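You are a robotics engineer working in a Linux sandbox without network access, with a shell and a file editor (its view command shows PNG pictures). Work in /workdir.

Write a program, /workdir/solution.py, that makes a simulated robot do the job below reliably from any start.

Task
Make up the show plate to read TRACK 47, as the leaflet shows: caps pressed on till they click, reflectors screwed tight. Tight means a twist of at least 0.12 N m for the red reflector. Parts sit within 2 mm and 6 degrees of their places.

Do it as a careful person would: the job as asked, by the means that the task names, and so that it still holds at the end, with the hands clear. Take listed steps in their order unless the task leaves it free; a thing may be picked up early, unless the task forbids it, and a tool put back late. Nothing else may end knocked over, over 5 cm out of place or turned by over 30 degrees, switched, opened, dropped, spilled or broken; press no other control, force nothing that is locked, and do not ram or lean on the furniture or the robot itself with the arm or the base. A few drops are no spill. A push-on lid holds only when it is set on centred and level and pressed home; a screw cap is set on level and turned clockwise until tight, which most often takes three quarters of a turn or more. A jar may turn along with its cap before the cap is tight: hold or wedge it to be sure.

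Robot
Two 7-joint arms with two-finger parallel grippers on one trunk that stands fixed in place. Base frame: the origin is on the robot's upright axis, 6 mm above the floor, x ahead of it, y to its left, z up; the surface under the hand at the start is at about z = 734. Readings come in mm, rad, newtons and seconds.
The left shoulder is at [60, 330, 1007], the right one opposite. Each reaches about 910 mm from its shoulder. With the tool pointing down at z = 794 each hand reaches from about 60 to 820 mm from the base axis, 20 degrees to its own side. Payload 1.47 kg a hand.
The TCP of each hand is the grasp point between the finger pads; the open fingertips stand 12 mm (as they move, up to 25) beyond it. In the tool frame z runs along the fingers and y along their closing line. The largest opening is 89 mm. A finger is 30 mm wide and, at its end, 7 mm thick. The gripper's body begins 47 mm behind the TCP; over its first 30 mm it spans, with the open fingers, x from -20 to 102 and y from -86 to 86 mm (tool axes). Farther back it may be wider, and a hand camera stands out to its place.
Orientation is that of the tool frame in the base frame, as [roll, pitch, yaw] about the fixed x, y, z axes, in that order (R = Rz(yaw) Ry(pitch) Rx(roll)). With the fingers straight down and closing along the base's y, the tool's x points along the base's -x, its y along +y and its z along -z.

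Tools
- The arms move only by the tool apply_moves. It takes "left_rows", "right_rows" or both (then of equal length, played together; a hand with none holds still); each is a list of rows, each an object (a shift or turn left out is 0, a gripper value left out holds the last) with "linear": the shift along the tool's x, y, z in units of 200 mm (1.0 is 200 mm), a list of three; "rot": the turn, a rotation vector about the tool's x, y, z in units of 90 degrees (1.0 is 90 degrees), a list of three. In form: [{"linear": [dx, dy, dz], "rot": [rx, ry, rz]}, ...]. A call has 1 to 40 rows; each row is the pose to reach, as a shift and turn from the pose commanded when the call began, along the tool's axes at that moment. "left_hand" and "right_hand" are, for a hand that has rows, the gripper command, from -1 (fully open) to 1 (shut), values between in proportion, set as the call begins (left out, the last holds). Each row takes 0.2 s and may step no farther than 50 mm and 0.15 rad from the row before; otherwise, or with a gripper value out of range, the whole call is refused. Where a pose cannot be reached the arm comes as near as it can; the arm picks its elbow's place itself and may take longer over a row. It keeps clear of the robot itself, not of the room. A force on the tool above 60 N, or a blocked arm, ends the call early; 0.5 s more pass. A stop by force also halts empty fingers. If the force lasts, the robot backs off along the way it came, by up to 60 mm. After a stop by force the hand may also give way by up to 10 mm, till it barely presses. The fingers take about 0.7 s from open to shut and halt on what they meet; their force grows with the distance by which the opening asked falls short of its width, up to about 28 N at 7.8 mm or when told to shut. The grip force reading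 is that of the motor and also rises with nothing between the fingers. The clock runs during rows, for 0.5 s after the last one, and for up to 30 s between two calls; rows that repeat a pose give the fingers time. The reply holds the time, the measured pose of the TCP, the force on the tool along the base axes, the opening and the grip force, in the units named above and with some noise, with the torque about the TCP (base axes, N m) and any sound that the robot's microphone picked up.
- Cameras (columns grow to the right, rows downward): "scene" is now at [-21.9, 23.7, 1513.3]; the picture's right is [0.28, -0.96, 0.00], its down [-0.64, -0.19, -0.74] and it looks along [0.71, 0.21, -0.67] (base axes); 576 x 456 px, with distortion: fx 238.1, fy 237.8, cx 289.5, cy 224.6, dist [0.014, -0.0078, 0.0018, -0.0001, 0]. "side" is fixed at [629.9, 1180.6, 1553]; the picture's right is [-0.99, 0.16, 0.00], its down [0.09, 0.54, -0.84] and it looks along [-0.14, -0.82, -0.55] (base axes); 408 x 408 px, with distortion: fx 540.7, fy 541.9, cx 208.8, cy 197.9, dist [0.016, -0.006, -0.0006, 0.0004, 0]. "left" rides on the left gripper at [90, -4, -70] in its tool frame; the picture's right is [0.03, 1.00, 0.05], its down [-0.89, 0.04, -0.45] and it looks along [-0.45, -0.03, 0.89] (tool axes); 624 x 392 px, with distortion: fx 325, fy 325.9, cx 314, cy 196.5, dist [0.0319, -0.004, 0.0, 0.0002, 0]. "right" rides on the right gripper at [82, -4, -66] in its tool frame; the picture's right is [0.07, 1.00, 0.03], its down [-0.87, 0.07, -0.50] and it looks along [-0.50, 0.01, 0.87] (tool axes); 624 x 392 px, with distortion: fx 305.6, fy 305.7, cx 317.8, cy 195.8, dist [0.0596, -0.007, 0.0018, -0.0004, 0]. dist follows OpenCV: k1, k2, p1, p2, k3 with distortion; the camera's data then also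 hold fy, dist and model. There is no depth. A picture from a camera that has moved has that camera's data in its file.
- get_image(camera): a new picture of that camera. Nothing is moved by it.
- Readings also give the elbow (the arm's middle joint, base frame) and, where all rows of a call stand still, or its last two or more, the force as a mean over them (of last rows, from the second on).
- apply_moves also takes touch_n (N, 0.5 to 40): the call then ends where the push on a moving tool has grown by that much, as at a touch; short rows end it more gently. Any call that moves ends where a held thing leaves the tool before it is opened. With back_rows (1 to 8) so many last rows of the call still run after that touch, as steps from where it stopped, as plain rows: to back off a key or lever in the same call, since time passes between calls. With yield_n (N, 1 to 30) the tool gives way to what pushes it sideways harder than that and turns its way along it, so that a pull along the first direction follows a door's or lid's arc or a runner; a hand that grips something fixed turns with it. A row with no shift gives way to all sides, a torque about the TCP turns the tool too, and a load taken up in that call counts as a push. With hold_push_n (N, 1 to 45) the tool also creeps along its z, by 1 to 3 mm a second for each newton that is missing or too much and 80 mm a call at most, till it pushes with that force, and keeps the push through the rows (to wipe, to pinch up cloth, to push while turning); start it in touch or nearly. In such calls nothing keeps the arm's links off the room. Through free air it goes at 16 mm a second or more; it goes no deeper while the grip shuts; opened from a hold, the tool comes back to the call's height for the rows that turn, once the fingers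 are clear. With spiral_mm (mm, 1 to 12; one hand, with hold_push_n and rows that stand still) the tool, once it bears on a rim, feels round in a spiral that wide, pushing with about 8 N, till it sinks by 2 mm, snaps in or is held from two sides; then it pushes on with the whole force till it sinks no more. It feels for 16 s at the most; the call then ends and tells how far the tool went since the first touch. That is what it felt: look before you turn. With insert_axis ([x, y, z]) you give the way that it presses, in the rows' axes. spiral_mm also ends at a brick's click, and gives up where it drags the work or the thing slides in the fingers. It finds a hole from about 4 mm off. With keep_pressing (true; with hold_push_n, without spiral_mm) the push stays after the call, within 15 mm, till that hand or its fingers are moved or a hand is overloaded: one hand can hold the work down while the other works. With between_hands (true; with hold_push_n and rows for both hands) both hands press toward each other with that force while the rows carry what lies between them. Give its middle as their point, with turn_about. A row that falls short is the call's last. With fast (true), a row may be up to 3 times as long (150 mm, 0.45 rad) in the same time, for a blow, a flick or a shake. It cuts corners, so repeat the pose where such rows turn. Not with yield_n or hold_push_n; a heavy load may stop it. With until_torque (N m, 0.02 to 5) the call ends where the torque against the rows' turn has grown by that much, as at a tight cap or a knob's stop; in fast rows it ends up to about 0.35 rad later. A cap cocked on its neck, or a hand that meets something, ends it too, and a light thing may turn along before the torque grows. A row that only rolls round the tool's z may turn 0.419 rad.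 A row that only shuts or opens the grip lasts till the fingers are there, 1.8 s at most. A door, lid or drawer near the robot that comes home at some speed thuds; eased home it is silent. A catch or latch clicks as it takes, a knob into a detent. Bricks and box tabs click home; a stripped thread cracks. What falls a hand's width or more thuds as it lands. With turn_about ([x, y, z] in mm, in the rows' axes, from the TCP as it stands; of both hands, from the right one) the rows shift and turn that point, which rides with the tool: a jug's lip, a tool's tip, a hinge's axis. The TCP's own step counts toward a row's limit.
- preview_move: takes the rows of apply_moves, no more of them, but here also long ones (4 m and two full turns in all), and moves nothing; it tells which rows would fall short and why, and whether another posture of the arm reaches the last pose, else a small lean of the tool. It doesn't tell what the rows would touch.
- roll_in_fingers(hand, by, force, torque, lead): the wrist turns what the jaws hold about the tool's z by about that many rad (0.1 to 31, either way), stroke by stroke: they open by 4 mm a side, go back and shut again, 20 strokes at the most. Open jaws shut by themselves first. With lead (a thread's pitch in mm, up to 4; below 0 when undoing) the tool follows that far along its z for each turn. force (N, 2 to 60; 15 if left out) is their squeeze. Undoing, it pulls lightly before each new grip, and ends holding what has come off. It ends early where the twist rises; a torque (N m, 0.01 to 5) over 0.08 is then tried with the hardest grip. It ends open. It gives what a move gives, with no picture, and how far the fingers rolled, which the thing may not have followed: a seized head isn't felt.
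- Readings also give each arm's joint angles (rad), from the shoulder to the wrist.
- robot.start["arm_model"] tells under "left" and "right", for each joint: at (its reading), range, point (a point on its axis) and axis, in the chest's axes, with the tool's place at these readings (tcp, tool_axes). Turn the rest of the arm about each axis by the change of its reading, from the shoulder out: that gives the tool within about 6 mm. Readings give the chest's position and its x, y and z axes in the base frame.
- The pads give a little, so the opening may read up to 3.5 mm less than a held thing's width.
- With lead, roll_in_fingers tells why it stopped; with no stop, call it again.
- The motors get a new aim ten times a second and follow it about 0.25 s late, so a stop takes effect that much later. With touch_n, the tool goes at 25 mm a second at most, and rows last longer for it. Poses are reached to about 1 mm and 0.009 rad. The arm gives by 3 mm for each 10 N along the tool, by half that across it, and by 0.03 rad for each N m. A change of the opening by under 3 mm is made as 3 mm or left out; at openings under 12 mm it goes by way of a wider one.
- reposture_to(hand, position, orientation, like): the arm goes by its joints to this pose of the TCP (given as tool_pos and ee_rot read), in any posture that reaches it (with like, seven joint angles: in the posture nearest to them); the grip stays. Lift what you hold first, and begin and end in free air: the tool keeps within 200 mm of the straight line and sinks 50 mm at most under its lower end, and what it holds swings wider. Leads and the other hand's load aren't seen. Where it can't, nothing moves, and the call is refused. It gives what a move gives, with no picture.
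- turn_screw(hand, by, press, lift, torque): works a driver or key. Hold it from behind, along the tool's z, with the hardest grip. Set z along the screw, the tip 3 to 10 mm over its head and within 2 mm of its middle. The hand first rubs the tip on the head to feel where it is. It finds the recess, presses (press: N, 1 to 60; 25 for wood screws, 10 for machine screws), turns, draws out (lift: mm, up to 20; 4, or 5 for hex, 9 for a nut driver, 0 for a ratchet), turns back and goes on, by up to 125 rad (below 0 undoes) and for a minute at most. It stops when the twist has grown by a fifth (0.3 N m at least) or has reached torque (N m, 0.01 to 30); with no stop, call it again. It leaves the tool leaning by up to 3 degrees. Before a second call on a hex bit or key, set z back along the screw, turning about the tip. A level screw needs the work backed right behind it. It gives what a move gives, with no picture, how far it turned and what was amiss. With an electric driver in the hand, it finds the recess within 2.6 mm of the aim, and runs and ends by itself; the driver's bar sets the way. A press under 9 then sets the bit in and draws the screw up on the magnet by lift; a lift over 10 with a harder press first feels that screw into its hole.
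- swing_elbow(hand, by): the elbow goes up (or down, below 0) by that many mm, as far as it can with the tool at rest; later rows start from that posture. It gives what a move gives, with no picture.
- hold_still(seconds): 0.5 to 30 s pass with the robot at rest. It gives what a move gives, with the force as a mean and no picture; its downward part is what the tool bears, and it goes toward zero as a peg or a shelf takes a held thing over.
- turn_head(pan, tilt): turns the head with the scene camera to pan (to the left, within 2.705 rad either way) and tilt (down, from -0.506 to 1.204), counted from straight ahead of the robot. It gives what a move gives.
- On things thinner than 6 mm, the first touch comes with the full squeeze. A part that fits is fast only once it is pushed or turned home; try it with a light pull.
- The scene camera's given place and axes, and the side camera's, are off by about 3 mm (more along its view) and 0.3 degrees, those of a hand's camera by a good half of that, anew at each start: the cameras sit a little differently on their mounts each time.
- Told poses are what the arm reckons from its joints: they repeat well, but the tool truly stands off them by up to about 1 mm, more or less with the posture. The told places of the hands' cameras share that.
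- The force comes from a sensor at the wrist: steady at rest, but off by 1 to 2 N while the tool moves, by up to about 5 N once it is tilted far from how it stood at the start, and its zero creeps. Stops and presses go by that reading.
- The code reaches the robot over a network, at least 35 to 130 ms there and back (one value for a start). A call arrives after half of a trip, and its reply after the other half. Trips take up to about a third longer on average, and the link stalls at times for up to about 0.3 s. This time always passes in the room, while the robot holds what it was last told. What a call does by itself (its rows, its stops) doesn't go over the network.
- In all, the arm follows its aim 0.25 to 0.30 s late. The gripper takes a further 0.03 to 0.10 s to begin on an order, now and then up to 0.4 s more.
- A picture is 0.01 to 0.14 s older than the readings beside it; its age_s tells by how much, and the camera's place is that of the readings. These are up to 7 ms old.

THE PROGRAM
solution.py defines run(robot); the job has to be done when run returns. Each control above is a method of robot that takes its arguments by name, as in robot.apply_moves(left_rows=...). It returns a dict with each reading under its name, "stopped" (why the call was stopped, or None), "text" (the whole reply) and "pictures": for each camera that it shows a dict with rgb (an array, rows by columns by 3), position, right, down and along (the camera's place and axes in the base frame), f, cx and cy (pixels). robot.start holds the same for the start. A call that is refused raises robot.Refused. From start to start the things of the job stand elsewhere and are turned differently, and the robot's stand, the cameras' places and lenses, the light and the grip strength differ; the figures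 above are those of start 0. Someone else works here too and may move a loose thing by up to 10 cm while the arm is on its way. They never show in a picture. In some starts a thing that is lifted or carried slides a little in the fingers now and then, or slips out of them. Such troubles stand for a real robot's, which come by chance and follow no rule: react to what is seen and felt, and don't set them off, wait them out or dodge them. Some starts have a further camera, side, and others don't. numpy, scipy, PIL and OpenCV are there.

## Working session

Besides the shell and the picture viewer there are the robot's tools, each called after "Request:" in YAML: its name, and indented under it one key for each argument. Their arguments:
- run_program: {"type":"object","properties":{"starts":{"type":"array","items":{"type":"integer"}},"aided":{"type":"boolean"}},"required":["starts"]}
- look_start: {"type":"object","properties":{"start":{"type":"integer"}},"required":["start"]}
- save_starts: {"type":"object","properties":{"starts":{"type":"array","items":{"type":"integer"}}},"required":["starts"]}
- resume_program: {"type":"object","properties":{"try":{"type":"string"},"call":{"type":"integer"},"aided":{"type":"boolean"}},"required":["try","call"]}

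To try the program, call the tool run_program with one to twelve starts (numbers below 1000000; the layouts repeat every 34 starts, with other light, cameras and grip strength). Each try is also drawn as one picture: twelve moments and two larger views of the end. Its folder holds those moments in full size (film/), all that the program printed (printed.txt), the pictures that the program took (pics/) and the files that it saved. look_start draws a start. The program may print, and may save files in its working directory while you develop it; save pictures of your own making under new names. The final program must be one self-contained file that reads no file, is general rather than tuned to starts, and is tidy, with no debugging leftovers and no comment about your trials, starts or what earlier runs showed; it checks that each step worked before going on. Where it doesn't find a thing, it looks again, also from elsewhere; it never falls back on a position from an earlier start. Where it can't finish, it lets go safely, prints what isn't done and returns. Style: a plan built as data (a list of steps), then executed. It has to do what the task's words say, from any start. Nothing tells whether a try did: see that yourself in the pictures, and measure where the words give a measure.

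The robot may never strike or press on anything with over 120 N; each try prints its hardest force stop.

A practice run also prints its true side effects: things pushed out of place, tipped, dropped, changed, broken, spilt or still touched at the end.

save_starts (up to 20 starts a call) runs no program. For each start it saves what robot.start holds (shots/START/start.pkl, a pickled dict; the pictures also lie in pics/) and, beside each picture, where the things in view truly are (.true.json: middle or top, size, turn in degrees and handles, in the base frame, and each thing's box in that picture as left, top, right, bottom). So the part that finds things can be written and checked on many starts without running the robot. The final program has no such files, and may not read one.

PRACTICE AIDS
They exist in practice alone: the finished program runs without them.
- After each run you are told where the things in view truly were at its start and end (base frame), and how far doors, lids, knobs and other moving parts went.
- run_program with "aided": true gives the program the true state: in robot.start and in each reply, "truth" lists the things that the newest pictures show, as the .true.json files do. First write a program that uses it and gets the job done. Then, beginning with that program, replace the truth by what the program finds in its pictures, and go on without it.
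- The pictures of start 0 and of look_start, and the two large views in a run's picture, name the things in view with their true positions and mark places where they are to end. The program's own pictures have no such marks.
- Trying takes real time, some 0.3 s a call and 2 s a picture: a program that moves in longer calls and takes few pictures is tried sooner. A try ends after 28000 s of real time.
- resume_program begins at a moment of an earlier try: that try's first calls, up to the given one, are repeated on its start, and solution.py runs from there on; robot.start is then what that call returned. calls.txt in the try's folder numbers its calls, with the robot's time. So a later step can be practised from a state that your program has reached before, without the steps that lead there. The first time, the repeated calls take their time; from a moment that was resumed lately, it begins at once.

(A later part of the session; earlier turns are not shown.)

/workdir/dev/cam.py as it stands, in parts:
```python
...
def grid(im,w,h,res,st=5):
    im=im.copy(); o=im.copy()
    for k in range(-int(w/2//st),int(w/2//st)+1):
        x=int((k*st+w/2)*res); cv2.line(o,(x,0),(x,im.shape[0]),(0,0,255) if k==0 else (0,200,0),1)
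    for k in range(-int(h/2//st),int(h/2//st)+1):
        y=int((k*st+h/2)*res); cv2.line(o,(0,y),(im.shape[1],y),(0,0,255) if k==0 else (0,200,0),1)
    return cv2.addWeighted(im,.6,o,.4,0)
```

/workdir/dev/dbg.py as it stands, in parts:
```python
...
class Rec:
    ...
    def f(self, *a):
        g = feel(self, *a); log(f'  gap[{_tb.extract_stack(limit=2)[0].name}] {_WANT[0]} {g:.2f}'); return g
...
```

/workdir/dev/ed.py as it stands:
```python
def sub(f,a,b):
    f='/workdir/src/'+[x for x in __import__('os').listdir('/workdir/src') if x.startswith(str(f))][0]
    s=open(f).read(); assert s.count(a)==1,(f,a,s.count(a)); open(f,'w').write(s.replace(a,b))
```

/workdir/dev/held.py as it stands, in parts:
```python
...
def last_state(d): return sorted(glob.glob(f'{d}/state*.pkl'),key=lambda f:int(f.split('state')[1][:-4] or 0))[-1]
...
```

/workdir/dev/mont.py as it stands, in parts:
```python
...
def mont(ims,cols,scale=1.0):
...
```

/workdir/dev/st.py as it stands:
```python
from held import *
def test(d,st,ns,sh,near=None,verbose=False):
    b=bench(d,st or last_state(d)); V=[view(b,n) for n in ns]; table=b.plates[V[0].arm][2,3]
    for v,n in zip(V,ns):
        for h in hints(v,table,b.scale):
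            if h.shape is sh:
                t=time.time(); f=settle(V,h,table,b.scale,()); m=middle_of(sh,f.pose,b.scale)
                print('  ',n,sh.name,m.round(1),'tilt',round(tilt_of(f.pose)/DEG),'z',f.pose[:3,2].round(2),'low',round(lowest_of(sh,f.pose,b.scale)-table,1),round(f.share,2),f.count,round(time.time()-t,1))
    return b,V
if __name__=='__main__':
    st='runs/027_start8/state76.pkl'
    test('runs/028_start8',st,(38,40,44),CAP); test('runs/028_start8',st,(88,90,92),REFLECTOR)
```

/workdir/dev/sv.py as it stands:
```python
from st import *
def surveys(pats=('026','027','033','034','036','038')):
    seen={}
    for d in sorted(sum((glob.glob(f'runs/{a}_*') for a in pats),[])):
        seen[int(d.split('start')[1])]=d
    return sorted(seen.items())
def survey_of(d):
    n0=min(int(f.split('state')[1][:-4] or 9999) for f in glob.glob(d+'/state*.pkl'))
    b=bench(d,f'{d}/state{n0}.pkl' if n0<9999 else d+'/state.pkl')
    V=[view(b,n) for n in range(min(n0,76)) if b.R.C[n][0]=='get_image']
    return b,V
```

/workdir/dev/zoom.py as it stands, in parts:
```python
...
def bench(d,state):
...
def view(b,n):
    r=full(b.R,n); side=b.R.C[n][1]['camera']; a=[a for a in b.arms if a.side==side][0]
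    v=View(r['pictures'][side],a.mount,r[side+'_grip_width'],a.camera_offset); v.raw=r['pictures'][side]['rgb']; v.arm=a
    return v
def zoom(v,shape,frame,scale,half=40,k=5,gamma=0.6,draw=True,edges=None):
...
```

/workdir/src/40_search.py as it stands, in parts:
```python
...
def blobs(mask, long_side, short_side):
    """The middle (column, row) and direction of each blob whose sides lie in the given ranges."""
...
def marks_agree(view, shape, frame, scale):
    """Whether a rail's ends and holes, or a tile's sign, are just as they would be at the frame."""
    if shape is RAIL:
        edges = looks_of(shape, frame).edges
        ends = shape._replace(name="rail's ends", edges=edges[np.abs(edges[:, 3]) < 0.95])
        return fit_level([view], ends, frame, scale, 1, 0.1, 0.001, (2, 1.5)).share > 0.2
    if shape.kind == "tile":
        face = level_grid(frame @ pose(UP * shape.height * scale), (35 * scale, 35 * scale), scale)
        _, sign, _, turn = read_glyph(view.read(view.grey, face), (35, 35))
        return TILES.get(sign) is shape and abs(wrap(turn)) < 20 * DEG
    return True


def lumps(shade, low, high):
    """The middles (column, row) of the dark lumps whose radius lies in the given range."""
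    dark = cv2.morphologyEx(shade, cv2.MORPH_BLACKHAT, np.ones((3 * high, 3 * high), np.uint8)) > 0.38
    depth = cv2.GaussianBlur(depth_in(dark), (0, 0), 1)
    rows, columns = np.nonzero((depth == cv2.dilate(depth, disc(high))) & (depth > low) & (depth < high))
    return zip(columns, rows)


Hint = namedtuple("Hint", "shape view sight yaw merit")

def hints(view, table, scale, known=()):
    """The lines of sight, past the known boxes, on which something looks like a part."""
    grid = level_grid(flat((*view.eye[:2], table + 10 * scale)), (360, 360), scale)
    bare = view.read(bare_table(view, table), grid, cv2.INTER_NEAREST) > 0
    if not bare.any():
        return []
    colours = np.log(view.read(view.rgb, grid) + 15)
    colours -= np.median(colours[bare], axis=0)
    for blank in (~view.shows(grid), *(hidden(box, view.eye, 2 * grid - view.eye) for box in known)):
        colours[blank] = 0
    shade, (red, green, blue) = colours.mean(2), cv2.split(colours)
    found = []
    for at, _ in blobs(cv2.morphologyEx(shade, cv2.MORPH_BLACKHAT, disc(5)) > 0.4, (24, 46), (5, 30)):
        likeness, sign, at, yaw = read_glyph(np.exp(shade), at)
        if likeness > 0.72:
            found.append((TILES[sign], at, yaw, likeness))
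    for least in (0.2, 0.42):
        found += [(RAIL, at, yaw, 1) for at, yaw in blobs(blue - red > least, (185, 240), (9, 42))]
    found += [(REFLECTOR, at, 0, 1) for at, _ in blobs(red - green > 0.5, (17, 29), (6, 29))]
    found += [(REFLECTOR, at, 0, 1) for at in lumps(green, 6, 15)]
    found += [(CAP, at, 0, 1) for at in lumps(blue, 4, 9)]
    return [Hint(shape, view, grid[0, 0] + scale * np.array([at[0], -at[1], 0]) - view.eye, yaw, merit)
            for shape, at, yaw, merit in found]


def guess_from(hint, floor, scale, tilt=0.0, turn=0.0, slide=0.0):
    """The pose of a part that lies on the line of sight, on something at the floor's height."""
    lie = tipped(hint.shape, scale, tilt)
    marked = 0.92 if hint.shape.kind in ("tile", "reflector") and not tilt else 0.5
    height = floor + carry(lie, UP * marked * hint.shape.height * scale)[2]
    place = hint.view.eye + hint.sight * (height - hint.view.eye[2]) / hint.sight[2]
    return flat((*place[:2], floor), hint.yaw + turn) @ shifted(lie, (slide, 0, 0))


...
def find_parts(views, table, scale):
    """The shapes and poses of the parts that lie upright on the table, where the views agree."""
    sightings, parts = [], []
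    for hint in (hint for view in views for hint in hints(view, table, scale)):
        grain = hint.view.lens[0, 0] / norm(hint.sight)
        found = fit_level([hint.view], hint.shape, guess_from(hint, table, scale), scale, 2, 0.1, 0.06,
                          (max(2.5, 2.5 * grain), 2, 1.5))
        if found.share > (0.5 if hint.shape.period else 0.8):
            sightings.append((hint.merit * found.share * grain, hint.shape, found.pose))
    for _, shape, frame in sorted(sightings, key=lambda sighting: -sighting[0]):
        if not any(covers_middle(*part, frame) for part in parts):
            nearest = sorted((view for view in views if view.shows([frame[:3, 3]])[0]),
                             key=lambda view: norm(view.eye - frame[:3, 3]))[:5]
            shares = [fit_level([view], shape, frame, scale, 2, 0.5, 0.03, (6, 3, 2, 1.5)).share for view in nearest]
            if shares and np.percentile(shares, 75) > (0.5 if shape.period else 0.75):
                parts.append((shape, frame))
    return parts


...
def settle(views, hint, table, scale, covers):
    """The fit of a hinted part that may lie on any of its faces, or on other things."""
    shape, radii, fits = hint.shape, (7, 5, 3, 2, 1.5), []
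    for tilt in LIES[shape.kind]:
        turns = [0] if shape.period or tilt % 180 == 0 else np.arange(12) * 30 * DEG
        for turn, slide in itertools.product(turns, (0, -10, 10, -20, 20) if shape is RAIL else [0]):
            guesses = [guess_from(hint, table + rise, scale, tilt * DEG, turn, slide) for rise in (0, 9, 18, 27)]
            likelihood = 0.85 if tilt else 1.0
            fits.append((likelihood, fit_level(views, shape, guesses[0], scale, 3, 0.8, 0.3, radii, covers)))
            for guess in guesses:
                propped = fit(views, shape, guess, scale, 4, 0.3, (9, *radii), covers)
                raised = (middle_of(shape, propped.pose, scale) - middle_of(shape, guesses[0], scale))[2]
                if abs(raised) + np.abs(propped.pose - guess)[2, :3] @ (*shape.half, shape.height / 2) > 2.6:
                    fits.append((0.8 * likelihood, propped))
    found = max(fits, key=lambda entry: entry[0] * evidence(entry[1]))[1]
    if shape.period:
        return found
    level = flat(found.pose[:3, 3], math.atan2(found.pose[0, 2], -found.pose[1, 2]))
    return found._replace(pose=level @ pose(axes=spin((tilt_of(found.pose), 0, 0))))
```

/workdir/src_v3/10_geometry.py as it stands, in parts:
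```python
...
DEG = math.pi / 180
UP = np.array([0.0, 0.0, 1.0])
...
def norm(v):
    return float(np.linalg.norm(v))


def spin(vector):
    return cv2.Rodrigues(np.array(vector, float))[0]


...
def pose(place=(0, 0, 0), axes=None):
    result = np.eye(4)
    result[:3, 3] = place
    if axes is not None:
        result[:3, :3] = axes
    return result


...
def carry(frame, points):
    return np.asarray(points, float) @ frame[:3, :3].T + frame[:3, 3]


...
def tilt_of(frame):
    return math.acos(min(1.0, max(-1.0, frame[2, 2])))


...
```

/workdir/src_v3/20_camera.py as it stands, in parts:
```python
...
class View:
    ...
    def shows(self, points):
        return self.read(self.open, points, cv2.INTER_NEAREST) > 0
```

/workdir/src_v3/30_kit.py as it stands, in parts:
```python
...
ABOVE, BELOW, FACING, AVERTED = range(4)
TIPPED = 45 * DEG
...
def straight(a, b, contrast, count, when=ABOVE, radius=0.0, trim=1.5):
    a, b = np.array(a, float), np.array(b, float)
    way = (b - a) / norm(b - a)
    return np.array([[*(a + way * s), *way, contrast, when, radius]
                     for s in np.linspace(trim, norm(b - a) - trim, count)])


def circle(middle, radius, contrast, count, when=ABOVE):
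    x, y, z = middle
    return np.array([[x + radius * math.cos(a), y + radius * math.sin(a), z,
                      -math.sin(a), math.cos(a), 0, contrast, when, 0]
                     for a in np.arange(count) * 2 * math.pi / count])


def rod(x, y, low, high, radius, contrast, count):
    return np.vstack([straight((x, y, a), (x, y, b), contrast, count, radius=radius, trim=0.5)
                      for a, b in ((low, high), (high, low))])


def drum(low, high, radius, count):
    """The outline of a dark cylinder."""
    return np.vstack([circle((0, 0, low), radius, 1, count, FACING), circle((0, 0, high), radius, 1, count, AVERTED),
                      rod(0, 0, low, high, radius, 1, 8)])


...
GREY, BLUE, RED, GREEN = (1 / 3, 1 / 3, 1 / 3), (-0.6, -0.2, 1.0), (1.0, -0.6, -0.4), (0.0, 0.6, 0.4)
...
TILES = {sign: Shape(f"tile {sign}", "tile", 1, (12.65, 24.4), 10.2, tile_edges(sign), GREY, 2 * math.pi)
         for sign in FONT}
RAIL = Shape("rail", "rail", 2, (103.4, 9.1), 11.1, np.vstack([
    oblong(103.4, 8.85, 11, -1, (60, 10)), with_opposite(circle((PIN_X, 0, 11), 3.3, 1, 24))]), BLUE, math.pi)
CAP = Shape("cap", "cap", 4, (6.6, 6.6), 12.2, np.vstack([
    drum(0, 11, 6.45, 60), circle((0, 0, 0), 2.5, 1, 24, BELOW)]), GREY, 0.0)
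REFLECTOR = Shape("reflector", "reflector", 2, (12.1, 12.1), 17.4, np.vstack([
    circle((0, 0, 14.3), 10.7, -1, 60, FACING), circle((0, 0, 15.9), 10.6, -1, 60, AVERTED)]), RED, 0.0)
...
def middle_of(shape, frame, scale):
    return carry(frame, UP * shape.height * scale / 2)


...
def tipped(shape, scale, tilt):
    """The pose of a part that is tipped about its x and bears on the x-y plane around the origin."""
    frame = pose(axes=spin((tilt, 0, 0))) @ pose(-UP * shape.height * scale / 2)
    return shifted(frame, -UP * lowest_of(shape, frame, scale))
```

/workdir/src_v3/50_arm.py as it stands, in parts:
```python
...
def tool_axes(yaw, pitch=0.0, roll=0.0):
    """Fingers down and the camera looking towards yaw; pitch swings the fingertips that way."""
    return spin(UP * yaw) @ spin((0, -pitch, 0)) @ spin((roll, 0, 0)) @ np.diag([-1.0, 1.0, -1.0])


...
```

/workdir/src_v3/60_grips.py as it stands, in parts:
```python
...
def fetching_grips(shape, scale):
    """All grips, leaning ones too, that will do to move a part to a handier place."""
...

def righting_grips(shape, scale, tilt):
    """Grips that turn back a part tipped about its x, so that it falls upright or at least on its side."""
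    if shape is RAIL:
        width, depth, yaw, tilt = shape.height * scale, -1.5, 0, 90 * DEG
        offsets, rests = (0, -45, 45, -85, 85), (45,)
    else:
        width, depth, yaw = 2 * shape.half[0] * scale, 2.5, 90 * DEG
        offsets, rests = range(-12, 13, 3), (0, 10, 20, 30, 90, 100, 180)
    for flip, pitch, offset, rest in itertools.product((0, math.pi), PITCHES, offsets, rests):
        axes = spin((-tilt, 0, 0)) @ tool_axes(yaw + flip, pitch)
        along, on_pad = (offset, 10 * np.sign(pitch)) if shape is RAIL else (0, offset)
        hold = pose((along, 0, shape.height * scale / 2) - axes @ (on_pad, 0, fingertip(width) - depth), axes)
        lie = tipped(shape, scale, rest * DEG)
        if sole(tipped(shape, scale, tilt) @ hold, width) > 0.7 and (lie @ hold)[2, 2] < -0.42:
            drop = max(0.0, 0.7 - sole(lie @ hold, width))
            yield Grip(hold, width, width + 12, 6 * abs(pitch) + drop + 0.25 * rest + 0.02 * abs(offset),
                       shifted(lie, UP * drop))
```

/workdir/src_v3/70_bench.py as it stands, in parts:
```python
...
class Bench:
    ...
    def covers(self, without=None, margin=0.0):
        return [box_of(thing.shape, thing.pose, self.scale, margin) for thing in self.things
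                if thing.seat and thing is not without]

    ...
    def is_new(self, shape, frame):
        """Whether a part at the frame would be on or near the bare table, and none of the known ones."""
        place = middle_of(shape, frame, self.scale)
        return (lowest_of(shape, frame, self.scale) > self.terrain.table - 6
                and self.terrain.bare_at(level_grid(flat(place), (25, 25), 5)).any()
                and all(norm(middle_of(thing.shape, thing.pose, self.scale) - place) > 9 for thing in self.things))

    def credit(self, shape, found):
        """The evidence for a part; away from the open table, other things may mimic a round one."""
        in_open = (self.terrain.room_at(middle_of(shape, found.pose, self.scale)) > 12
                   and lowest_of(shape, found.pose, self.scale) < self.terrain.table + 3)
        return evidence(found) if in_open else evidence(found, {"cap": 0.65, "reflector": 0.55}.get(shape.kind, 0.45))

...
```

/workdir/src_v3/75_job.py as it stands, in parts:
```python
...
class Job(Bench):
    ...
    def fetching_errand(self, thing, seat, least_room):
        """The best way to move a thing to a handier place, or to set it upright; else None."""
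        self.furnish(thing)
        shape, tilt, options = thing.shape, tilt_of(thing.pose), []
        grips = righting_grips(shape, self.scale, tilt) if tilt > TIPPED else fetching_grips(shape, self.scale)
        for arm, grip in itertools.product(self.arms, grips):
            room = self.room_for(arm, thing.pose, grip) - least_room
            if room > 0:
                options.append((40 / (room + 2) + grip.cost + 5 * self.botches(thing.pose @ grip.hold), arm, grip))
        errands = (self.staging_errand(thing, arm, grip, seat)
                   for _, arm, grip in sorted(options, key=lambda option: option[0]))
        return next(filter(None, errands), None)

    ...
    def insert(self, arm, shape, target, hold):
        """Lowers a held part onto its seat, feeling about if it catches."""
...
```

View /workdir/dev/m1.png

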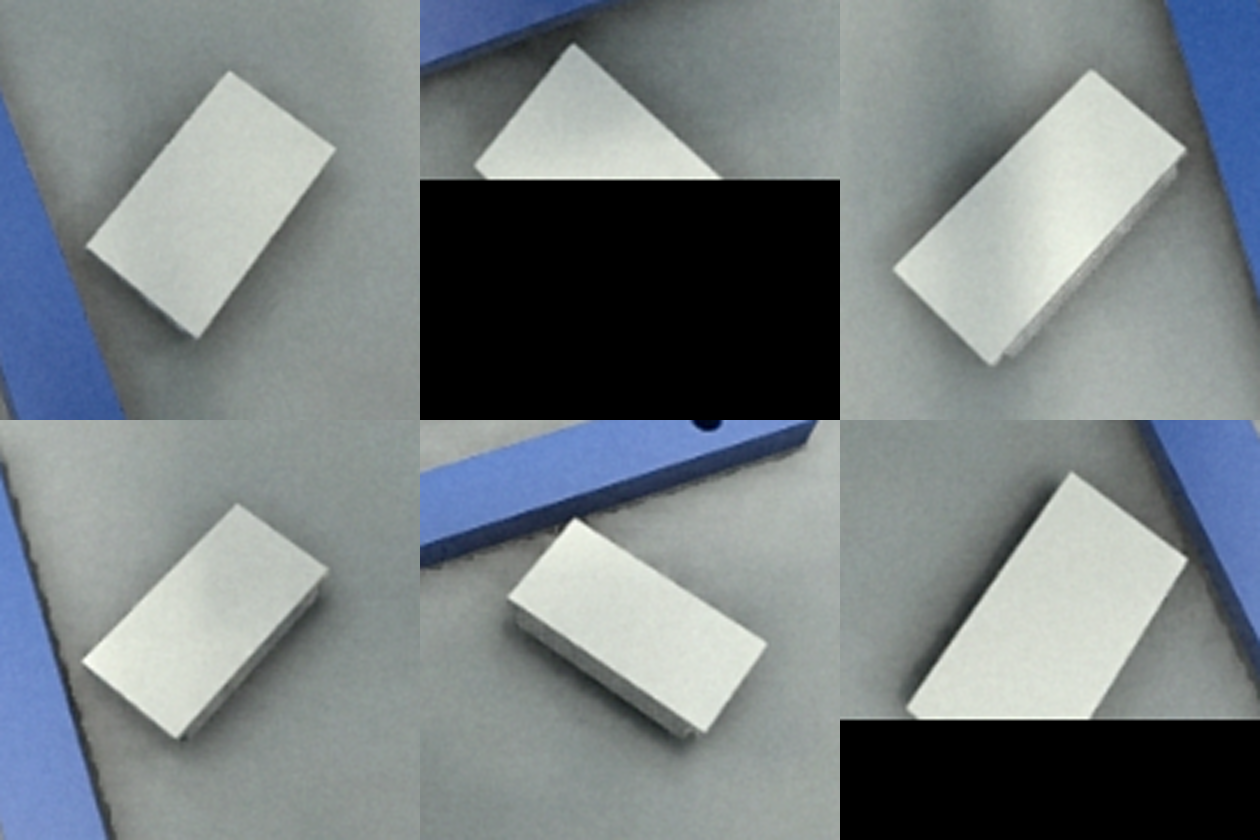

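```bash
cd /workdir; sed -n 41,172p src/30_kit.py; cat src/35_fit.py
```

```text
                      -math.sin(a), math.cos(a), 0, contrast, when, 0]
                     for a in np.arange(count) * 2 * math.pi / count])


def rod(x, y, low, high, radius, contrast, count):
    return np.vstack([straight((x, y, a), (x, y, b), contrast, count, radius=radius, trim=0.5)
                      for a, b in ((low, high), (high, low))])


def drum(low, high, radius, count):
    """The outline of a dark cylinder."""
    return np.vstack([circle((0, 0, low), radius, 1, count, FACING), circle((0, 0, high), radius, 1, count, AVERTED),
                      rod(0, 0, low, high, radius, 1, 8)])


def wall(a, b, low, high, count, skyline=0):
    """A dark upright face to the right of a-b; from behind, only its skyline may show."""
    edges = [straight((*a, high), (*b, high), -1, count, FACING),
             straight((*a, low), (*b, low), 1, count, FACING)]
    if skyline:
        edges.append(straight((*a, high), (*b, high), skyline, count, AVERTED))
    return np.vstack(edges)


def with_opposite(*edges):
    edges = np.vstack(edges)
    return np.vstack([edges, edges * [-1, -1, 1, -1, -1, 1, 1, 1, 1]])


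def oblong(x, y, z, contrast, counts):
    return with_opposite(straight((-x, -y, z), (x, -y, z), contrast, counts[0]),
                         straight((x, -y, z), (x, y, z), contrast, counts[1]))


def strokes(sign):
    return [tuple((np.array(end) - 0.5) * (14.75, 30.45) for end in ends)
            for line in FONT[sign] for ends in zip(line, line[1:])]


def stroke_distance(sign, points):
    return np.min([np.linalg.norm(
        points - a - np.clip((points - a) @ (b - a) / ((b - a) @ (b - a)), 0, 1)[..., None] * (b - a), axis=-1)
        for a, b in strokes(sign)], axis=0)


def tile_edges(sign):
    edges = []
    for z, when in ((9.4, FACING), (10.2, AVERTED)):
        for a, b in strokes(sign) + [ends[::-1] for ends in strokes(sign)]:
            aside = (b - a)[::-1] * (1, -1) * STROKE / norm(b - a)
            edges.append(straight((*(a + aside), z), (*(b + aside), z), 1, 1 + int(norm(b - a)), when, trim=0.5))
            edges.append(circle((*b, z), STROKE, 1, 8, when))
    edges = np.vstack(edges)
    outside = stroke_distance(sign, edges[:, :2] + edges[:, 4:2:-1] * (1, -1)) > STROKE + 0.95
    return np.vstack([np.unique(edges[outside], axis=0), oblong(12.65, 21.3, 9.2, -1, (12, 24))])


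def plate_edges():
    (x, y), (half, side) = PLATE_HALF, POCKET_HALF
    end = POCKETS["7"] + half
    edges = [wall((-end, side), (end, side), FLOOR, LEDGE, 30),
             straight((-116, -43.4, 9.2), (116, -43.4, 9.2), 1, 20),
             straight((137.1, -28, 9.2), (137.1, 28, 9.2), 1, 10),
             circle((STUD_X, 0, BOSS), 7.8, -1, 20, FACING), circle((STUD_X, 0, LEDGE), 7.8, 1, 20, FACING),
             circle((STUD_X, 0, BOSS), 2.9, -1, 16, FACING), circle((STUD_X, 0, STUD_TOP), 2, -1, 16, AVERTED),
             rod(STUD_X, 0, BOSS, STUD_TOP - 1.2, 2.9, -1, 5)]
    for pin in (PIN_Y, -PIN_Y):
        edges += [circle((PIN_X, pin, PIN_TOP), 2, -1, 12, AVERTED), rod(PIN_X, pin, 21, 27, 2.45, -1, 5)]
    for a, b in ((-x, -118), (118, x)):
        edges += [straight((a, -y, LEDGE), (b, -y, LEDGE), 1, 12, AVERTED),
                  straight((a, -y, LEDGE), (b, -y, LEDGE), -1, 6, FACING),
                  straight((a, -42.6, 3.4), (b, -42.6, 3.4), 1, 12, FACING)]
    for a, b in ((-y, -32), (32, y)):
        edges += [straight((x, a, LEDGE), (x, b, LEDGE), 1, 8, AVERTED),
                  straight((x, a, LEDGE), (x, b, LEDGE), -1, 4, FACING),
                  straight((136.45, a, 3.4), (136.45, b, 3.4), 1, 8, FACING)]
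    pockets = [wall((middle + way * half, way * 22), (middle + way * half, -way * 22), FLOOR, LEDGE, 10)
               for middle in POCKETS.values() for way in (1, -1)]
    return np.vstack([with_opposite(*edges)] + pockets)


# count: how many the job needs; half: half the width and length; tint: the colour mix that shows
# the edges; period: the turn after which it looks the same (0: any).
Shape = namedtuple("Shape", "name kind count half height edges tint period")
GREY, BLUE, RED, GREEN = (1 / 3, 1 / 3, 1 / 3), (-0.6, -0.2, 1.0), (1.0, -0.6, -0.4), (0.0, 0.6, 0.4)

PLATE = Shape("plate", "plate", 1, JIG_HALF, LEDGE, plate_edges(), GREY, 2 * math.pi)
TILES = {sign: Shape(f"tile {sign}", "tile", 1, (12.65, 24.4), 10.2, tile_edges(sign), GREY, 2 * math.pi)
         for sign in FONT}
RAIL = Shape("rail", "rail", 2, (103.4, 9.1), 11.1, np.vstack([
    oblong(103.4, 8.85, 11, -1, (60, 10)), with_opposite(circle((PIN_X, 0, 11), 3.3, 1, 24))]), BLUE, math.pi)
CAP = Shape("cap", "cap", 4, (6.6, 6.6), 12.2, np.vstack([
    drum(0, 11, 6.45, 60), circle((0, 0, 0), 2.5, 1, 24, BELOW)]), GREY, 0.0)
REFLECTOR = Shape("reflector", "reflector", 2, (12.1, 12.1), 17.4, np.vstack([
    circle((0, 0, 14.3), 10.7, -1, 60, FACING), circle((0, 0, 15.9), 10.6, -1, 60, AVERTED)]), RED, 0.0)
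TIPPED_LOOKS = {
    "rail": RAIL._replace(edges=np.vstack([
        straight((x * way, 9, 5.5 + 5.35 * way), (103.4 * way, 9, 5.5 + z * way), -1, count, radius=0.01)
        for x, z, count in ((-103.4, 5.35, 60), (103.4, -5.35, 16)) for way in (1, -1)])),
    "reflector": REFLECTOR._replace(tint=GREEN, edges=np.vstack([
        drum(6, 14.7, 12.3, 40), circle((0, 0, 0), 7.6, 1, 40, FACING), rod(0, 0, 0, 3, 7.6, 1, 4),
        circle((0, 0, 0), 2.6, 1, 24, BELOW)])),
}

# The tilts, in degrees, at which a part can come to rest.
LIES = {"tile": (0,), "rail": (0, 90), "cap": (0, 90, 180), "reflector": (0, 52, 90, 180)}


def looks_of(shape, frame):
    """The shape with the edges that show as it lies."""
    return TIPPED_LOOKS.get(shape.name, shape) if tilt_of(frame) > TIPPED else shape


def middle_of(shape, frame, scale):
    return carry(frame, UP * shape.height * scale / 2)


def lowest_of(shape, frame, scale):
    return middle_of(shape, frame, scale)[2] - scale * np.abs(frame[2, :3]) @ (*shape.half, shape.height / 2)


def sits_at(shape, frame, place, slack):
    """Whether a tile or rail at the frame is down in its place, with no corner up on anything."""
    off = inverse(place) @ frame
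    return (max(norm(off[:2, 3]), off[2, 3] + np.abs(off[2, :2]) @ shape.half) < slack
            and abs(wrap(yaw_of(off), shape.period)) < 5 * DEG)


def tipped(shape, scale, tilt):
    """The pose of a part that is tipped about its x and bears on the x-y plane around the origin."""
    frame = pose(axes=spin((tilt, 0, 0))) @ pose(-UP * shape.height * scale / 2)
    return shifted(frame, -UP * lowest_of(shape, frame, scale))
# ---------------------------------------------------------------- fitting shapes to pictures

Box = namedtuple("Box", "frame low high")
Fit = namedtuple("Fit", "pose scale offset share count")


def box_of(shape, frame, scale, margin=0.0):
    x, y = np.multiply(shape.half, scale) + margin
    return Box(frame, np.array([-x, -y, 0.0]), np.array([x, y, shape.height * scale + margin]))


def hidden(box, eye, points):
    """Which points the box hides from the eye."""
    start = carry(inverse(box.frame), eye)
    way = carry(inverse(box.frame), points) - start + 1e-9
    near, far = (box.low - start) / way, (box.high - start) / way
    enter, leave = np.minimum(near, far).max(-1), np.maximum(near, far).min(-1)
    return (enter < leave) & (enter < 1)


def edges_in_view(view, edges, frame, scale, covers):
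    """The points, directions and contrasts of an edge table that the view should show."""
    sight = carry(inverse(frame), view.eye) / scale - edges[:, :3]
    aside = np.cross(edges[:, 3:6], sight)
    aside /= np.linalg.norm(aside, axis=1)[:, None] + 1e-9
    points = edges[:, :3] + aside * edges[:, 8:9]
    places = carry(frame, points * scale)
    side = np.where(edges[:, 8] > 0, 1, np.sign(sight[:, 2]))
    keep = view.shows(places) & np.choose(
        edges[:, 7].astype(int), [side > 0, side < 0, side * aside[:, 2] <= 0, side * aside[:, 2] >= 0])
    for box in covers:
        keep &= ~hidden(box, view.eye, places)
    return points[keep], edges[keep, 3:6], (side * edges[:, 6])[keep]


def find_edges(image, pixels, ahead, contrast, radius):
    """Looks across each expected edge for the nearest strong step of its contrast."""
    ahead = ahead / (np.linalg.norm(ahead, axis=1)[:, None] + 1e-9)
    across = ahead[:, ::-1] * (-1, 1)
    offsets = np.arange(-radius - 1, radius + 1.01, 0.5)
    profile = sum(cv2.remap(image, np.float32(pixels[:, None] + offsets[:, None] * across[:, None]
                                              + k * ahead[:, None]), None, cv2.INTER_CUBIC,
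                            borderMode=cv2.BORDER_REPLICATE) for k in (-1, 0, 1)) / 3
    slope = (profile[:, 2:] - profile[:, :-2]) * contrast[:, None]
    before, here, after = slope[:, :-2], slope[:, 1:-1], slope[:, 2:]
    merit = np.where((here >= before) & (here > after), here * np.exp(-0.5 * (offsets[2:-2] / radius) ** 2), 0)
    best = np.arange(len(pixels)), merit.argmax(1)
    fine = 0.25 * (before[best] - after[best]) / np.minimum(before[best] - 2 * here[best] + after[best], -1e-6)
    return pixels + (offsets[2:-2][best[1]] + fine)[:, None] * across, across, merit[best] > 1.8


def fit(views, shape, guess, scale, shift, turn, radii, covers=(), stretch=0.0, calibrate=False):
    """Moves a shape from the guess till its edges lie on those in the views.

    shift, turn and stretch tell how far off the guess may be, in the shape's own axes. With
    calibrate, the offset of the camera that took the views is found too. The result's share is
    that of the expected edge points which were found in their place.
    """
    shape = looks_of(shape, guess)
    camera = [1.5, 1.5, 2.5, 0.003, 0.003, 0.003] if calibrate else [0] * 6
    spread = np.r_[np.broadcast_to(shift, 3), np.broadcast_to(turn, 3), stretch, camera]
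    free = np.eye(13)[spread > 0] * spread
    state = np.zeros(len(free))

    def unpack(values):
        values = values @ free
        if calibrate:
            for view in views:
                view.correct(values[7:])
        return guess @ pose(values[:3], spin(values[3:6])), scale + values[6], values[7:]

    def misses(values):
        frame, size, _ = unpack(values)
        return np.concatenate([((view.project(carry(frame, points * size)) - seen) * across).sum(1)
                               for view, points, seen, across in matches])

    for radius in radii:
        frame, size, _ = unpack(state)
        matches, count = [], 0
        for view in views:
            points, ways, contrast = edges_in_view(view, shape.edges, frame, size, covers)
            if len(points):
                pixels = view.project(carry(frame, points * size))
                ahead = view.project(carry(frame, points * size + 0.1 * ways)) - pixels
                seen, across, found = find_edges(view.tinted(shape.tint), pixels, ahead, contrast, radius)
                matches.append((view, points[found], seen[found], across[found]))
                count += len(points)
        if sum(len(match[1]) for match in matches) < 8:
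            return Fit(*unpack(0 * state), 0.0, count)
        miss = misses(state)
        slopes = np.array([(misses(state + nudge) - miss) / 1e-3 for nudge in 1e-3 * np.eye(len(state))]).T
        step = np.zeros(len(state))
        for slack in (0.8, 0.6, 0.4, 0.3, 0.25, 0.25, 0.25):
            weighted = slopes.T / (1 + ((miss + slopes @ step) / (radius * slack)) ** 2)
            step = np.linalg.solve(weighted @ slopes + np.eye(len(state)), -weighted @ miss - state)
        state = state + step
    share = np.sum(np.abs(misses(state)) < 0.8) / count
    return Fit(*unpack(state), float(share), count)


def fit_level(views, shape, guess, scale, shift, rise, turn, radii, covers=()):
    """A fit that slides and turns the shape on what it lies on, but doesn't tilt it."""
    upward = np.round(np.abs(guess[2, :3]))
    return fit(views, shape, guess, scale, shift + (rise - shift) * upward,
               turn * upward * (1, 1, bool(shape.period)), radii, covers)
```

```bash
cd /workdir && cat > /tmp/e.py <<'E'
import sys; sys.path.insert(0,'/workdir/dev')
from ed import sub
sub(30,'''def strokes(sign):''','''def bright_face(corners):
    """The outline of a bright face, whose corners run anticlockwise as it is seen."""
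    return np.vstack([straight(a, b, -1, 6 + int(0.5 * math.dist(a, b)), radius=0.01, trim=0.7)
                      for a, b in zip(corners, corners[1:] + corners)])


def strokes(sign):''')
sub(30,'''TIPPED_LOOKS = {
    "rail": RAIL._replace(edges=np.vstack([
        straight((x * way, 9, 5.5 + 5.35 * way), (103.4 * way, 9, 5.5 + z * way), -1, count, radius=0.01)
        for x, z, count in ((-103.4, 5.35, 60), (103.4, -5.35, 16)) for way in (1, -1)])),
    "reflector": REFLECTOR._replace(tint=GREEN, edges=np.vstack([
        drum(6, 14.7, 12.3, 40), circle((0, 0, 0), 7.6, 1, 40, FACING), rod(0, 0, 0, 3, 7.6, 1, 4),
        circle((0, 0, 0), 2.6, 1, 24, BELOW)])),
}

# The tilts, in degrees, at which a part can come to rest.
LIES = {"tile": (0,), "rail": (0, 90), "cap": (0, 90, 180), "reflector": (0, 52, 90, 180)}


def looks_of(shape, frame):
    """The shape with the edges that show as it lies."""
    return TIPPED_LOOKS.get(shape.name, shape) if tilt_of(frame) > TIPPED else shape
''','''
# How a kind of part looks once it is tipped by one or by two quarter turns.
TILE_PROFILE = [(21.3, 9.2), (21.3, 3.3), (24.4, 3.3), (24.4, 0)]
TIPPED_LOOKS = {
    ("tile", 1): {"edges": bright_face([(x * way, 12.65, z)[1::-1] + (z,) for way in (1, -1)
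                                        for x, z in TILE_PROFILE[::way]])},
    ("tile", 2): {"edges": bright_face([(12.65 * x, 24.4 * y, 0) for x, y in ((-1, -1), (-1, 1), (1, 1), (1, -1))])},
    ("rail", 1): {"edges": np.vstack([
        straight((x * way, 9, 5.5 + 5.35 * way), (103.4 * way, 9, 5.5 + z * way), -1, count, radius=0.01)
        for x, z, count in ((-103.4, 5.35, 60), (103.4, -5.35, 16)) for way in (1, -1)])},
    **dict.fromkeys([("reflector", 1), ("reflector", 2)], {"tint": GREEN, "edges": np.vstack([
        drum(6, 14.7, 12.3, 40), circle((0, 0, 0), 7.6, 1, 40, FACING), rod(0, 0, 0, 3, 7.6, 1, 4),
        circle((0, 0, 0), 2.6, 1, 24, BELOW)])}),
}


def looks_of(shape, frame):
    """The shape with the edges that show as it lies."""
    return shape._replace(**TIPPED_LOOKS.get((shape.kind, round(tilt_of(frame) / (90 * DEG))), {}))
''')
sub(30,'''(x * way, 12.65, z)[1::-1] + (z,) for way in (1, -1)
                                        for x, z in TILE_PROFILE[::way]])},''','''(-12.65, y * way, z) for way in (1, -1) for y, z in TILE_PROFILE[::way]])},''')
sub(30,'''    """The pose of a part that is tipped about its x and bears on the x-y plane around the origin."""
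    frame = pose(axes=spin((tilt, 0, 0))) @''','''    """The pose of a part that is tipped about its length and bears on the x-y plane around the origin."""
    frame = pose(axes=spin(tilt * np.eye(3)[np.argmax(shape.half)])) @''')
sub(40,'''ends = shape._replace(name="rail's ends", edges''','''ends = shape._replace(kind="rail's ends", edges''')
sub(40,'''    if shape.kind == "tile":
        face =''','''    if shape.kind == "tile" and tilt_of(frame) < TIPPED:
        face =''')
sub(40,'''Hint = namedtuple("Hint", "shape view sight yaw merit")''','''# tilts: those, in degrees, at which the part may have come to rest.
Hint = namedtuple("Hint", "view sight shape yaw tilts merit", defaults=[1])''')
sub(40,'''            found.append((TILES[sign], at, yaw, likeness))
    for least in (0.2, 0.42):
        found += [(RAIL, at, yaw, 1) for at, yaw in blobs(blue - red > least, (185, 240), (9, 42))]
    found += [(REFLECTOR, at, 0, 1) for at, _ in blobs(red - green > 0.5, (17, 29), (6, 29))]
    found += [(REFLECTOR, at, 0, 1) for at in lumps(green, 6, 15)]
    found += [(CAP, at, 0, 1) for at in lumps(blue, 4, 9)]
    return [Hint(shape, view, grid[0, 0] + scale * np.array([at[0], -at[1], 0]) - view.eye, yaw, merit)
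            for shape, at, yaw, merit in found]
''','''            found.append((at, TILES[sign], yaw, [0], likeness))
    bright = cv2.morphologyEx(cv2.blur(shade, (3, 3)), cv2.MORPH_TOPHAT, np.ones((35, 35), np.uint8))
    for least in (0.3, 0.2, 0.45, 0.12):
        for at, yaw in blobs(bright > least, (40, 62), (5, 33)):
            if all(math.dist(at, other[0]) > 8 for other in found):
                found += [(at, tile, yaw + 90 * DEG, (90, -90, 180)) for tile in TILES.values()]
    for least in (0.2, 0.42):
        found += [(at, RAIL, yaw, (0, 90)) for at, yaw in blobs(blue - red > least, (185, 240), (9, 42))]
    reds = [at for at, _ in blobs(red - green > 0.5, (17, 29), (6, 29))]
    found += [(at, REFLECTOR, 0, (0, 52, 90, 180)) for at in (*reds, *lumps(green, 6, 15))]
    found += [(at, CAP, 0, (0, 90, 180)) for at in lumps(blue, 4, 9)]
    return [Hint(view, grid[0, 0] + scale * np.array([at[0], -at[1], 0]) - view.eye, *rest) for at, *rest in found]
''')
sub(40,'''    marked = 0.92 if hint.shape.kind in ("tile", "reflector") and not tilt else 0.5
    height = floor + carry(lie, UP * marked * hint.shape.height * scale)[2]
''','''    by_its_top = hint.shape.kind == "tile" or (hint.shape is REFLECTOR and not tilt)
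    height = floor + middle_of(hint.shape, lie, scale)[2] * (1.84 if by_its_top else 1)
''')
sub(40,'''for hint in hints(view, table, scale)):''','''for hint in hints(view, table, scale) if 0 in hint.tilts):''')
sub(40,'''    for tilt in LIES[shape.kind]:''','''    for tilt in hint.tilts:''')
sub(60,'''    """Grips that turn back a part tipped about its x, so that it falls upright or at least on its side."""''','''    """Grips that turn back a tipped part, so that it falls upright or at least on its side."""''')
sub(60,'''width, depth, yaw = 2 * shape.half[0] * scale, 2.5, 90 * DEG''','''width, depth, yaw = 2 * shape.half[1] * scale, 2.5, 0 if shape.period else 90 * DEG''')
sub(60,'''axes = spin((-tilt, 0, 0)) @ tool_axes(yaw + flip, pitch)''','''axes = tipped(shape, scale, -tilt)[:3, :3] @ tool_axes(yaw + flip, pitch)''')
sub(60,'''lie = tipped(shape, scale, rest * DEG)''','''lie = tipped(shape, scale, math.copysign(rest * DEG, tilt))''')
sub(60,'''def righting_grips(shape, scale, tilt):''','''def righting_grips(shape, scale, frame):''')
sub(60,'''        offsets, rests = range(-12, 13, 3), (0, 10, 20, 30, 90, 100, 180)
''','''        offsets, rests = range(-12, 13, 3), (0, 10, 20, 30, 90, 100, 180)
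        tilt = math.atan2(-frame[2, 0], frame[2, 2]) if shape.period else tilt_of(frame)
''')
sub(75,'''        shape, tilt, options = thing.shape, tilt_of(thing.pose), []
        grips = righting_grips(shape, self.scale, tilt) if tilt > TIPPED else fetching_grips(shape, self.scale)
''','''        shape, upright, options = thing.shape, tilt_of(thing.pose) < TIPPED, []
        grips = fetching_grips(shape, self.scale) if upright else righting_grips(shape, self.scale, thing.pose)
''')
E
python /tmp/e.py; cat > dev/t17.py <<'E'
from st import *
d='runs/'+sys.argv[1]; b=bench(d,last_state(d)); sh=TILES[sys.argv[2]]
for ns in eval(sys.argv[3]):
    V=[view(b,n) for n in ns]; table=b.plates[V[0].arm][2,3]
    print({(*t['centre'],t['tilt']) for n in ns for t in b.R.C[n][2]['truth'] if 'tile' in t['name'] and t.get('tilt',0)>20})
    for v,n in zip(V,ns):
        for h in hints(v,table,b.scale):
            if h.shape is sh:
                t=time.time(); f=settle(V,h,table,b.scale,b.covers())
                print(n,h.tilts,middle_of(sh,f.pose,b.scale).round(1),round(tilt_of(f.pose)/DEG),f.pose[:3,2].round(2),round(f.share,2),f.count,round(b.credit(sh,f)),b.is_new(sh,f.pose),round(time.time()-t,1))
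E
python dev/t17.py 038_start30 A "(209,211,213),(227,229,231)"
```

```text
{(723.0, 191.0, 751.0, 180)}
209 (90, -90, 180) [605.3 171.6 750.8] 180 [ 0. -0. -1.] 0.62 288 48 True 0.2
209 (90, -90, 180) [723.3 191.9 751. ] 180 [ 0. -0. -1.] 1.0 228 136 True 0.2
209 (90, -90, 180) [825.7 194.5 760.9] 144 [-0.59 -0.   -0.81] 0.76 82 25 True 0.2
209 (90, -90, 180) [827.2 193.  769.2] 90 [-1.   -0.04  0.01] 0.62 128 21 True 0.1
209 (90, -90, 180) [666.  166.3 754.1] 8 [-0.15 -0.03  0.99] 0.64 277 52 True 0.2
211 (90, -90, 180) [678.5  93.  758.3] 176 [-0.07  0.   -1.  ] 0.4 192 -10 True 0.2
211 (90, -90, 180) [578.3 190.7 755.4] 91 [-0.74  0.67 -0.02] 0.22 303 -68 False 0.2
211 (90, -90, 180) [675.9 210.3 761.6] 167 [-0.22 -0.06 -0.97] 0.48 303 8 True 0.2
211 (90, -90, 180) [661.8 160.8 758.5] 37 [-0.59 -0.06  0.8 ] 0.54 271 23 True 0.2
213 (90, -90, 180) [623.1 -28.5 751. ] 180 [ 0. -0. -1.] 0.79 96 33 True 0.1
213 (90, -90, 180) [622.3   8.2 756.6] 159 [ 0.18 -0.31 -0.93] 0.81 107 39 True 0.2
213 (90, -90, 180) [615.8  29.6 746.6] 178 [ 0.02 -0.03 -1.  ] 0.92 173 82 True 0.2
213 (90, -90, 180) [581.3  75.9 766.4] 138 [-0.64 -0.18 -0.74] 0.7 155 38 True 0.2
213 (90, -90, 180) [803.6 124.4 781.5] 151 [ 0.45 -0.17 -0.88] 0.7 101 26 True 0.1
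213 (90, -90, 180) [618.8 164.  762.5] 167 [-0.22 -0.03 -0.97] 0.61 274 43 True 0.2
213 (90, -90, 180) [723.3 191.9 751. ] 180 [ 0. -0. -1.] 1.0 228 136 True 0.2
{(723.0, 191.0, 751.0, 180)}
227 (90, -90, 180) [723.2 191.8 751.1] 180 [ 0. -0. -1.] 1.0 258 155 True 0.2
227 (90, -90, 180) [716.5 404.7 751.6] 180 [ 0. -0. -1.] 1.0 29 16 False 0.1
227 (90, -90, 180) [666.1 184.  748.2] 152 [ 0.47  0.04 -0.88] 0.46 288 3 False 0.2
227 (90, -90, 180) [898.1 207.7 759.6] 7 [-0.11  0.07  0.99] 0.87 101 43 False 0.1
227 (90, -90, 180) [831.9 112.9 751.3] 171 [ 0.13 -0.08 -0.99] 0.42 171 -5 True 0.2
229 (90, -90, 180) [643.1 113.3 762.8] 85 [0.96 0.25 0.09] 0.3 207 -31 True 0.2
229 (90, -90, 180) [518.5 191.3 751.5] 180 [ 0. -0. -1.] 0.97 67 35 False 0.1
229 (90, -90, 180) [588.9 -25.3 749.4] 162 [ 0.31  0.02 -0.95] 0.71 92 24 True 0.2
229 (90, -90, 180) [617.8  42.5 778.8] 158 [ 0.37 -0.   -0.93] 0.7 96 24 True 0.1
229 (90, -90, 180) [692.7 156.2 762.1] 76 [-0.45  0.86  0.24] 0.3 303 -44 True 0.2
229 (90, -90, 180) [728.7  92.5 761.7] 4 [-0.07  0.04  1.  ] 0.52 229 16 True 0.2
229 (90, -90, 180) [576.7 262.6 742.4] 100 [ 0.34  0.93 -0.17] 0.7 158 39 False 0.2
229 (90, -90, 180) [636.5 328.3 769.2] 139 [-0.25 -0.61 -0.75] 0.58 107 14 True 0.1
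231 (90, -90, 180) [ 879.  -107.3  751.1] 180 [ 0.  0. -1.] 0.44 73 3 True 0.1
231 (90, -90, 180) [623.6 -31.  749.6] 180 [ 0. -0. -1.] 0.7 138 35 True 0.2
231 (90, -90, 180) [639.3 185.1 745.9] 170 [-0.13 -0.11 -0.98] 0.65 288 56 False 0.2
231 (90, -90, 180) [886.7  38.5 758.4] 90 [0.9  0.43 0.  ] 0.38 101 -7 False 0.1
231 (90, -90, 180) [723.2 191.8 751.1] 180 [ 0. -0. -1.] 1.0 258 155 True 0.2
231 (90, -90, 180) [843.8 173.7 765.1] 66 [-0.51  0.76  0.41] 0.32 160 -21 True 0.2
```

```bash
cd /workdir; cat > dev/t18.py <<'E'
from sv import *
ims=[]
for s,d in surveys():
    b,V=survey_of(d); t=[t for t in b.things if t.shape is TILES['7']]
    if not t: continue
    t=t[0]; v=min((v for v in V if v.shows(carry(t.pose,[(0,40,0),(0,-40,0),(30,0,0),(-30,0,0)])).all()),key=lambda v:norm(v.eye-t.pose[:3,3]))
    im=zoom(v,t.shape,t.pose,b.scale,half=45,k=1.5,draw=False,gamma=1); cv2.putText(im,str(s),(2,14),0,0.5,(0,0,255),1); ims.append(im)
cv2.imwrite('dev/m1.png',mont(ims,9,1.0))
E
python dev/t18.py
```

```text
(no output)
```

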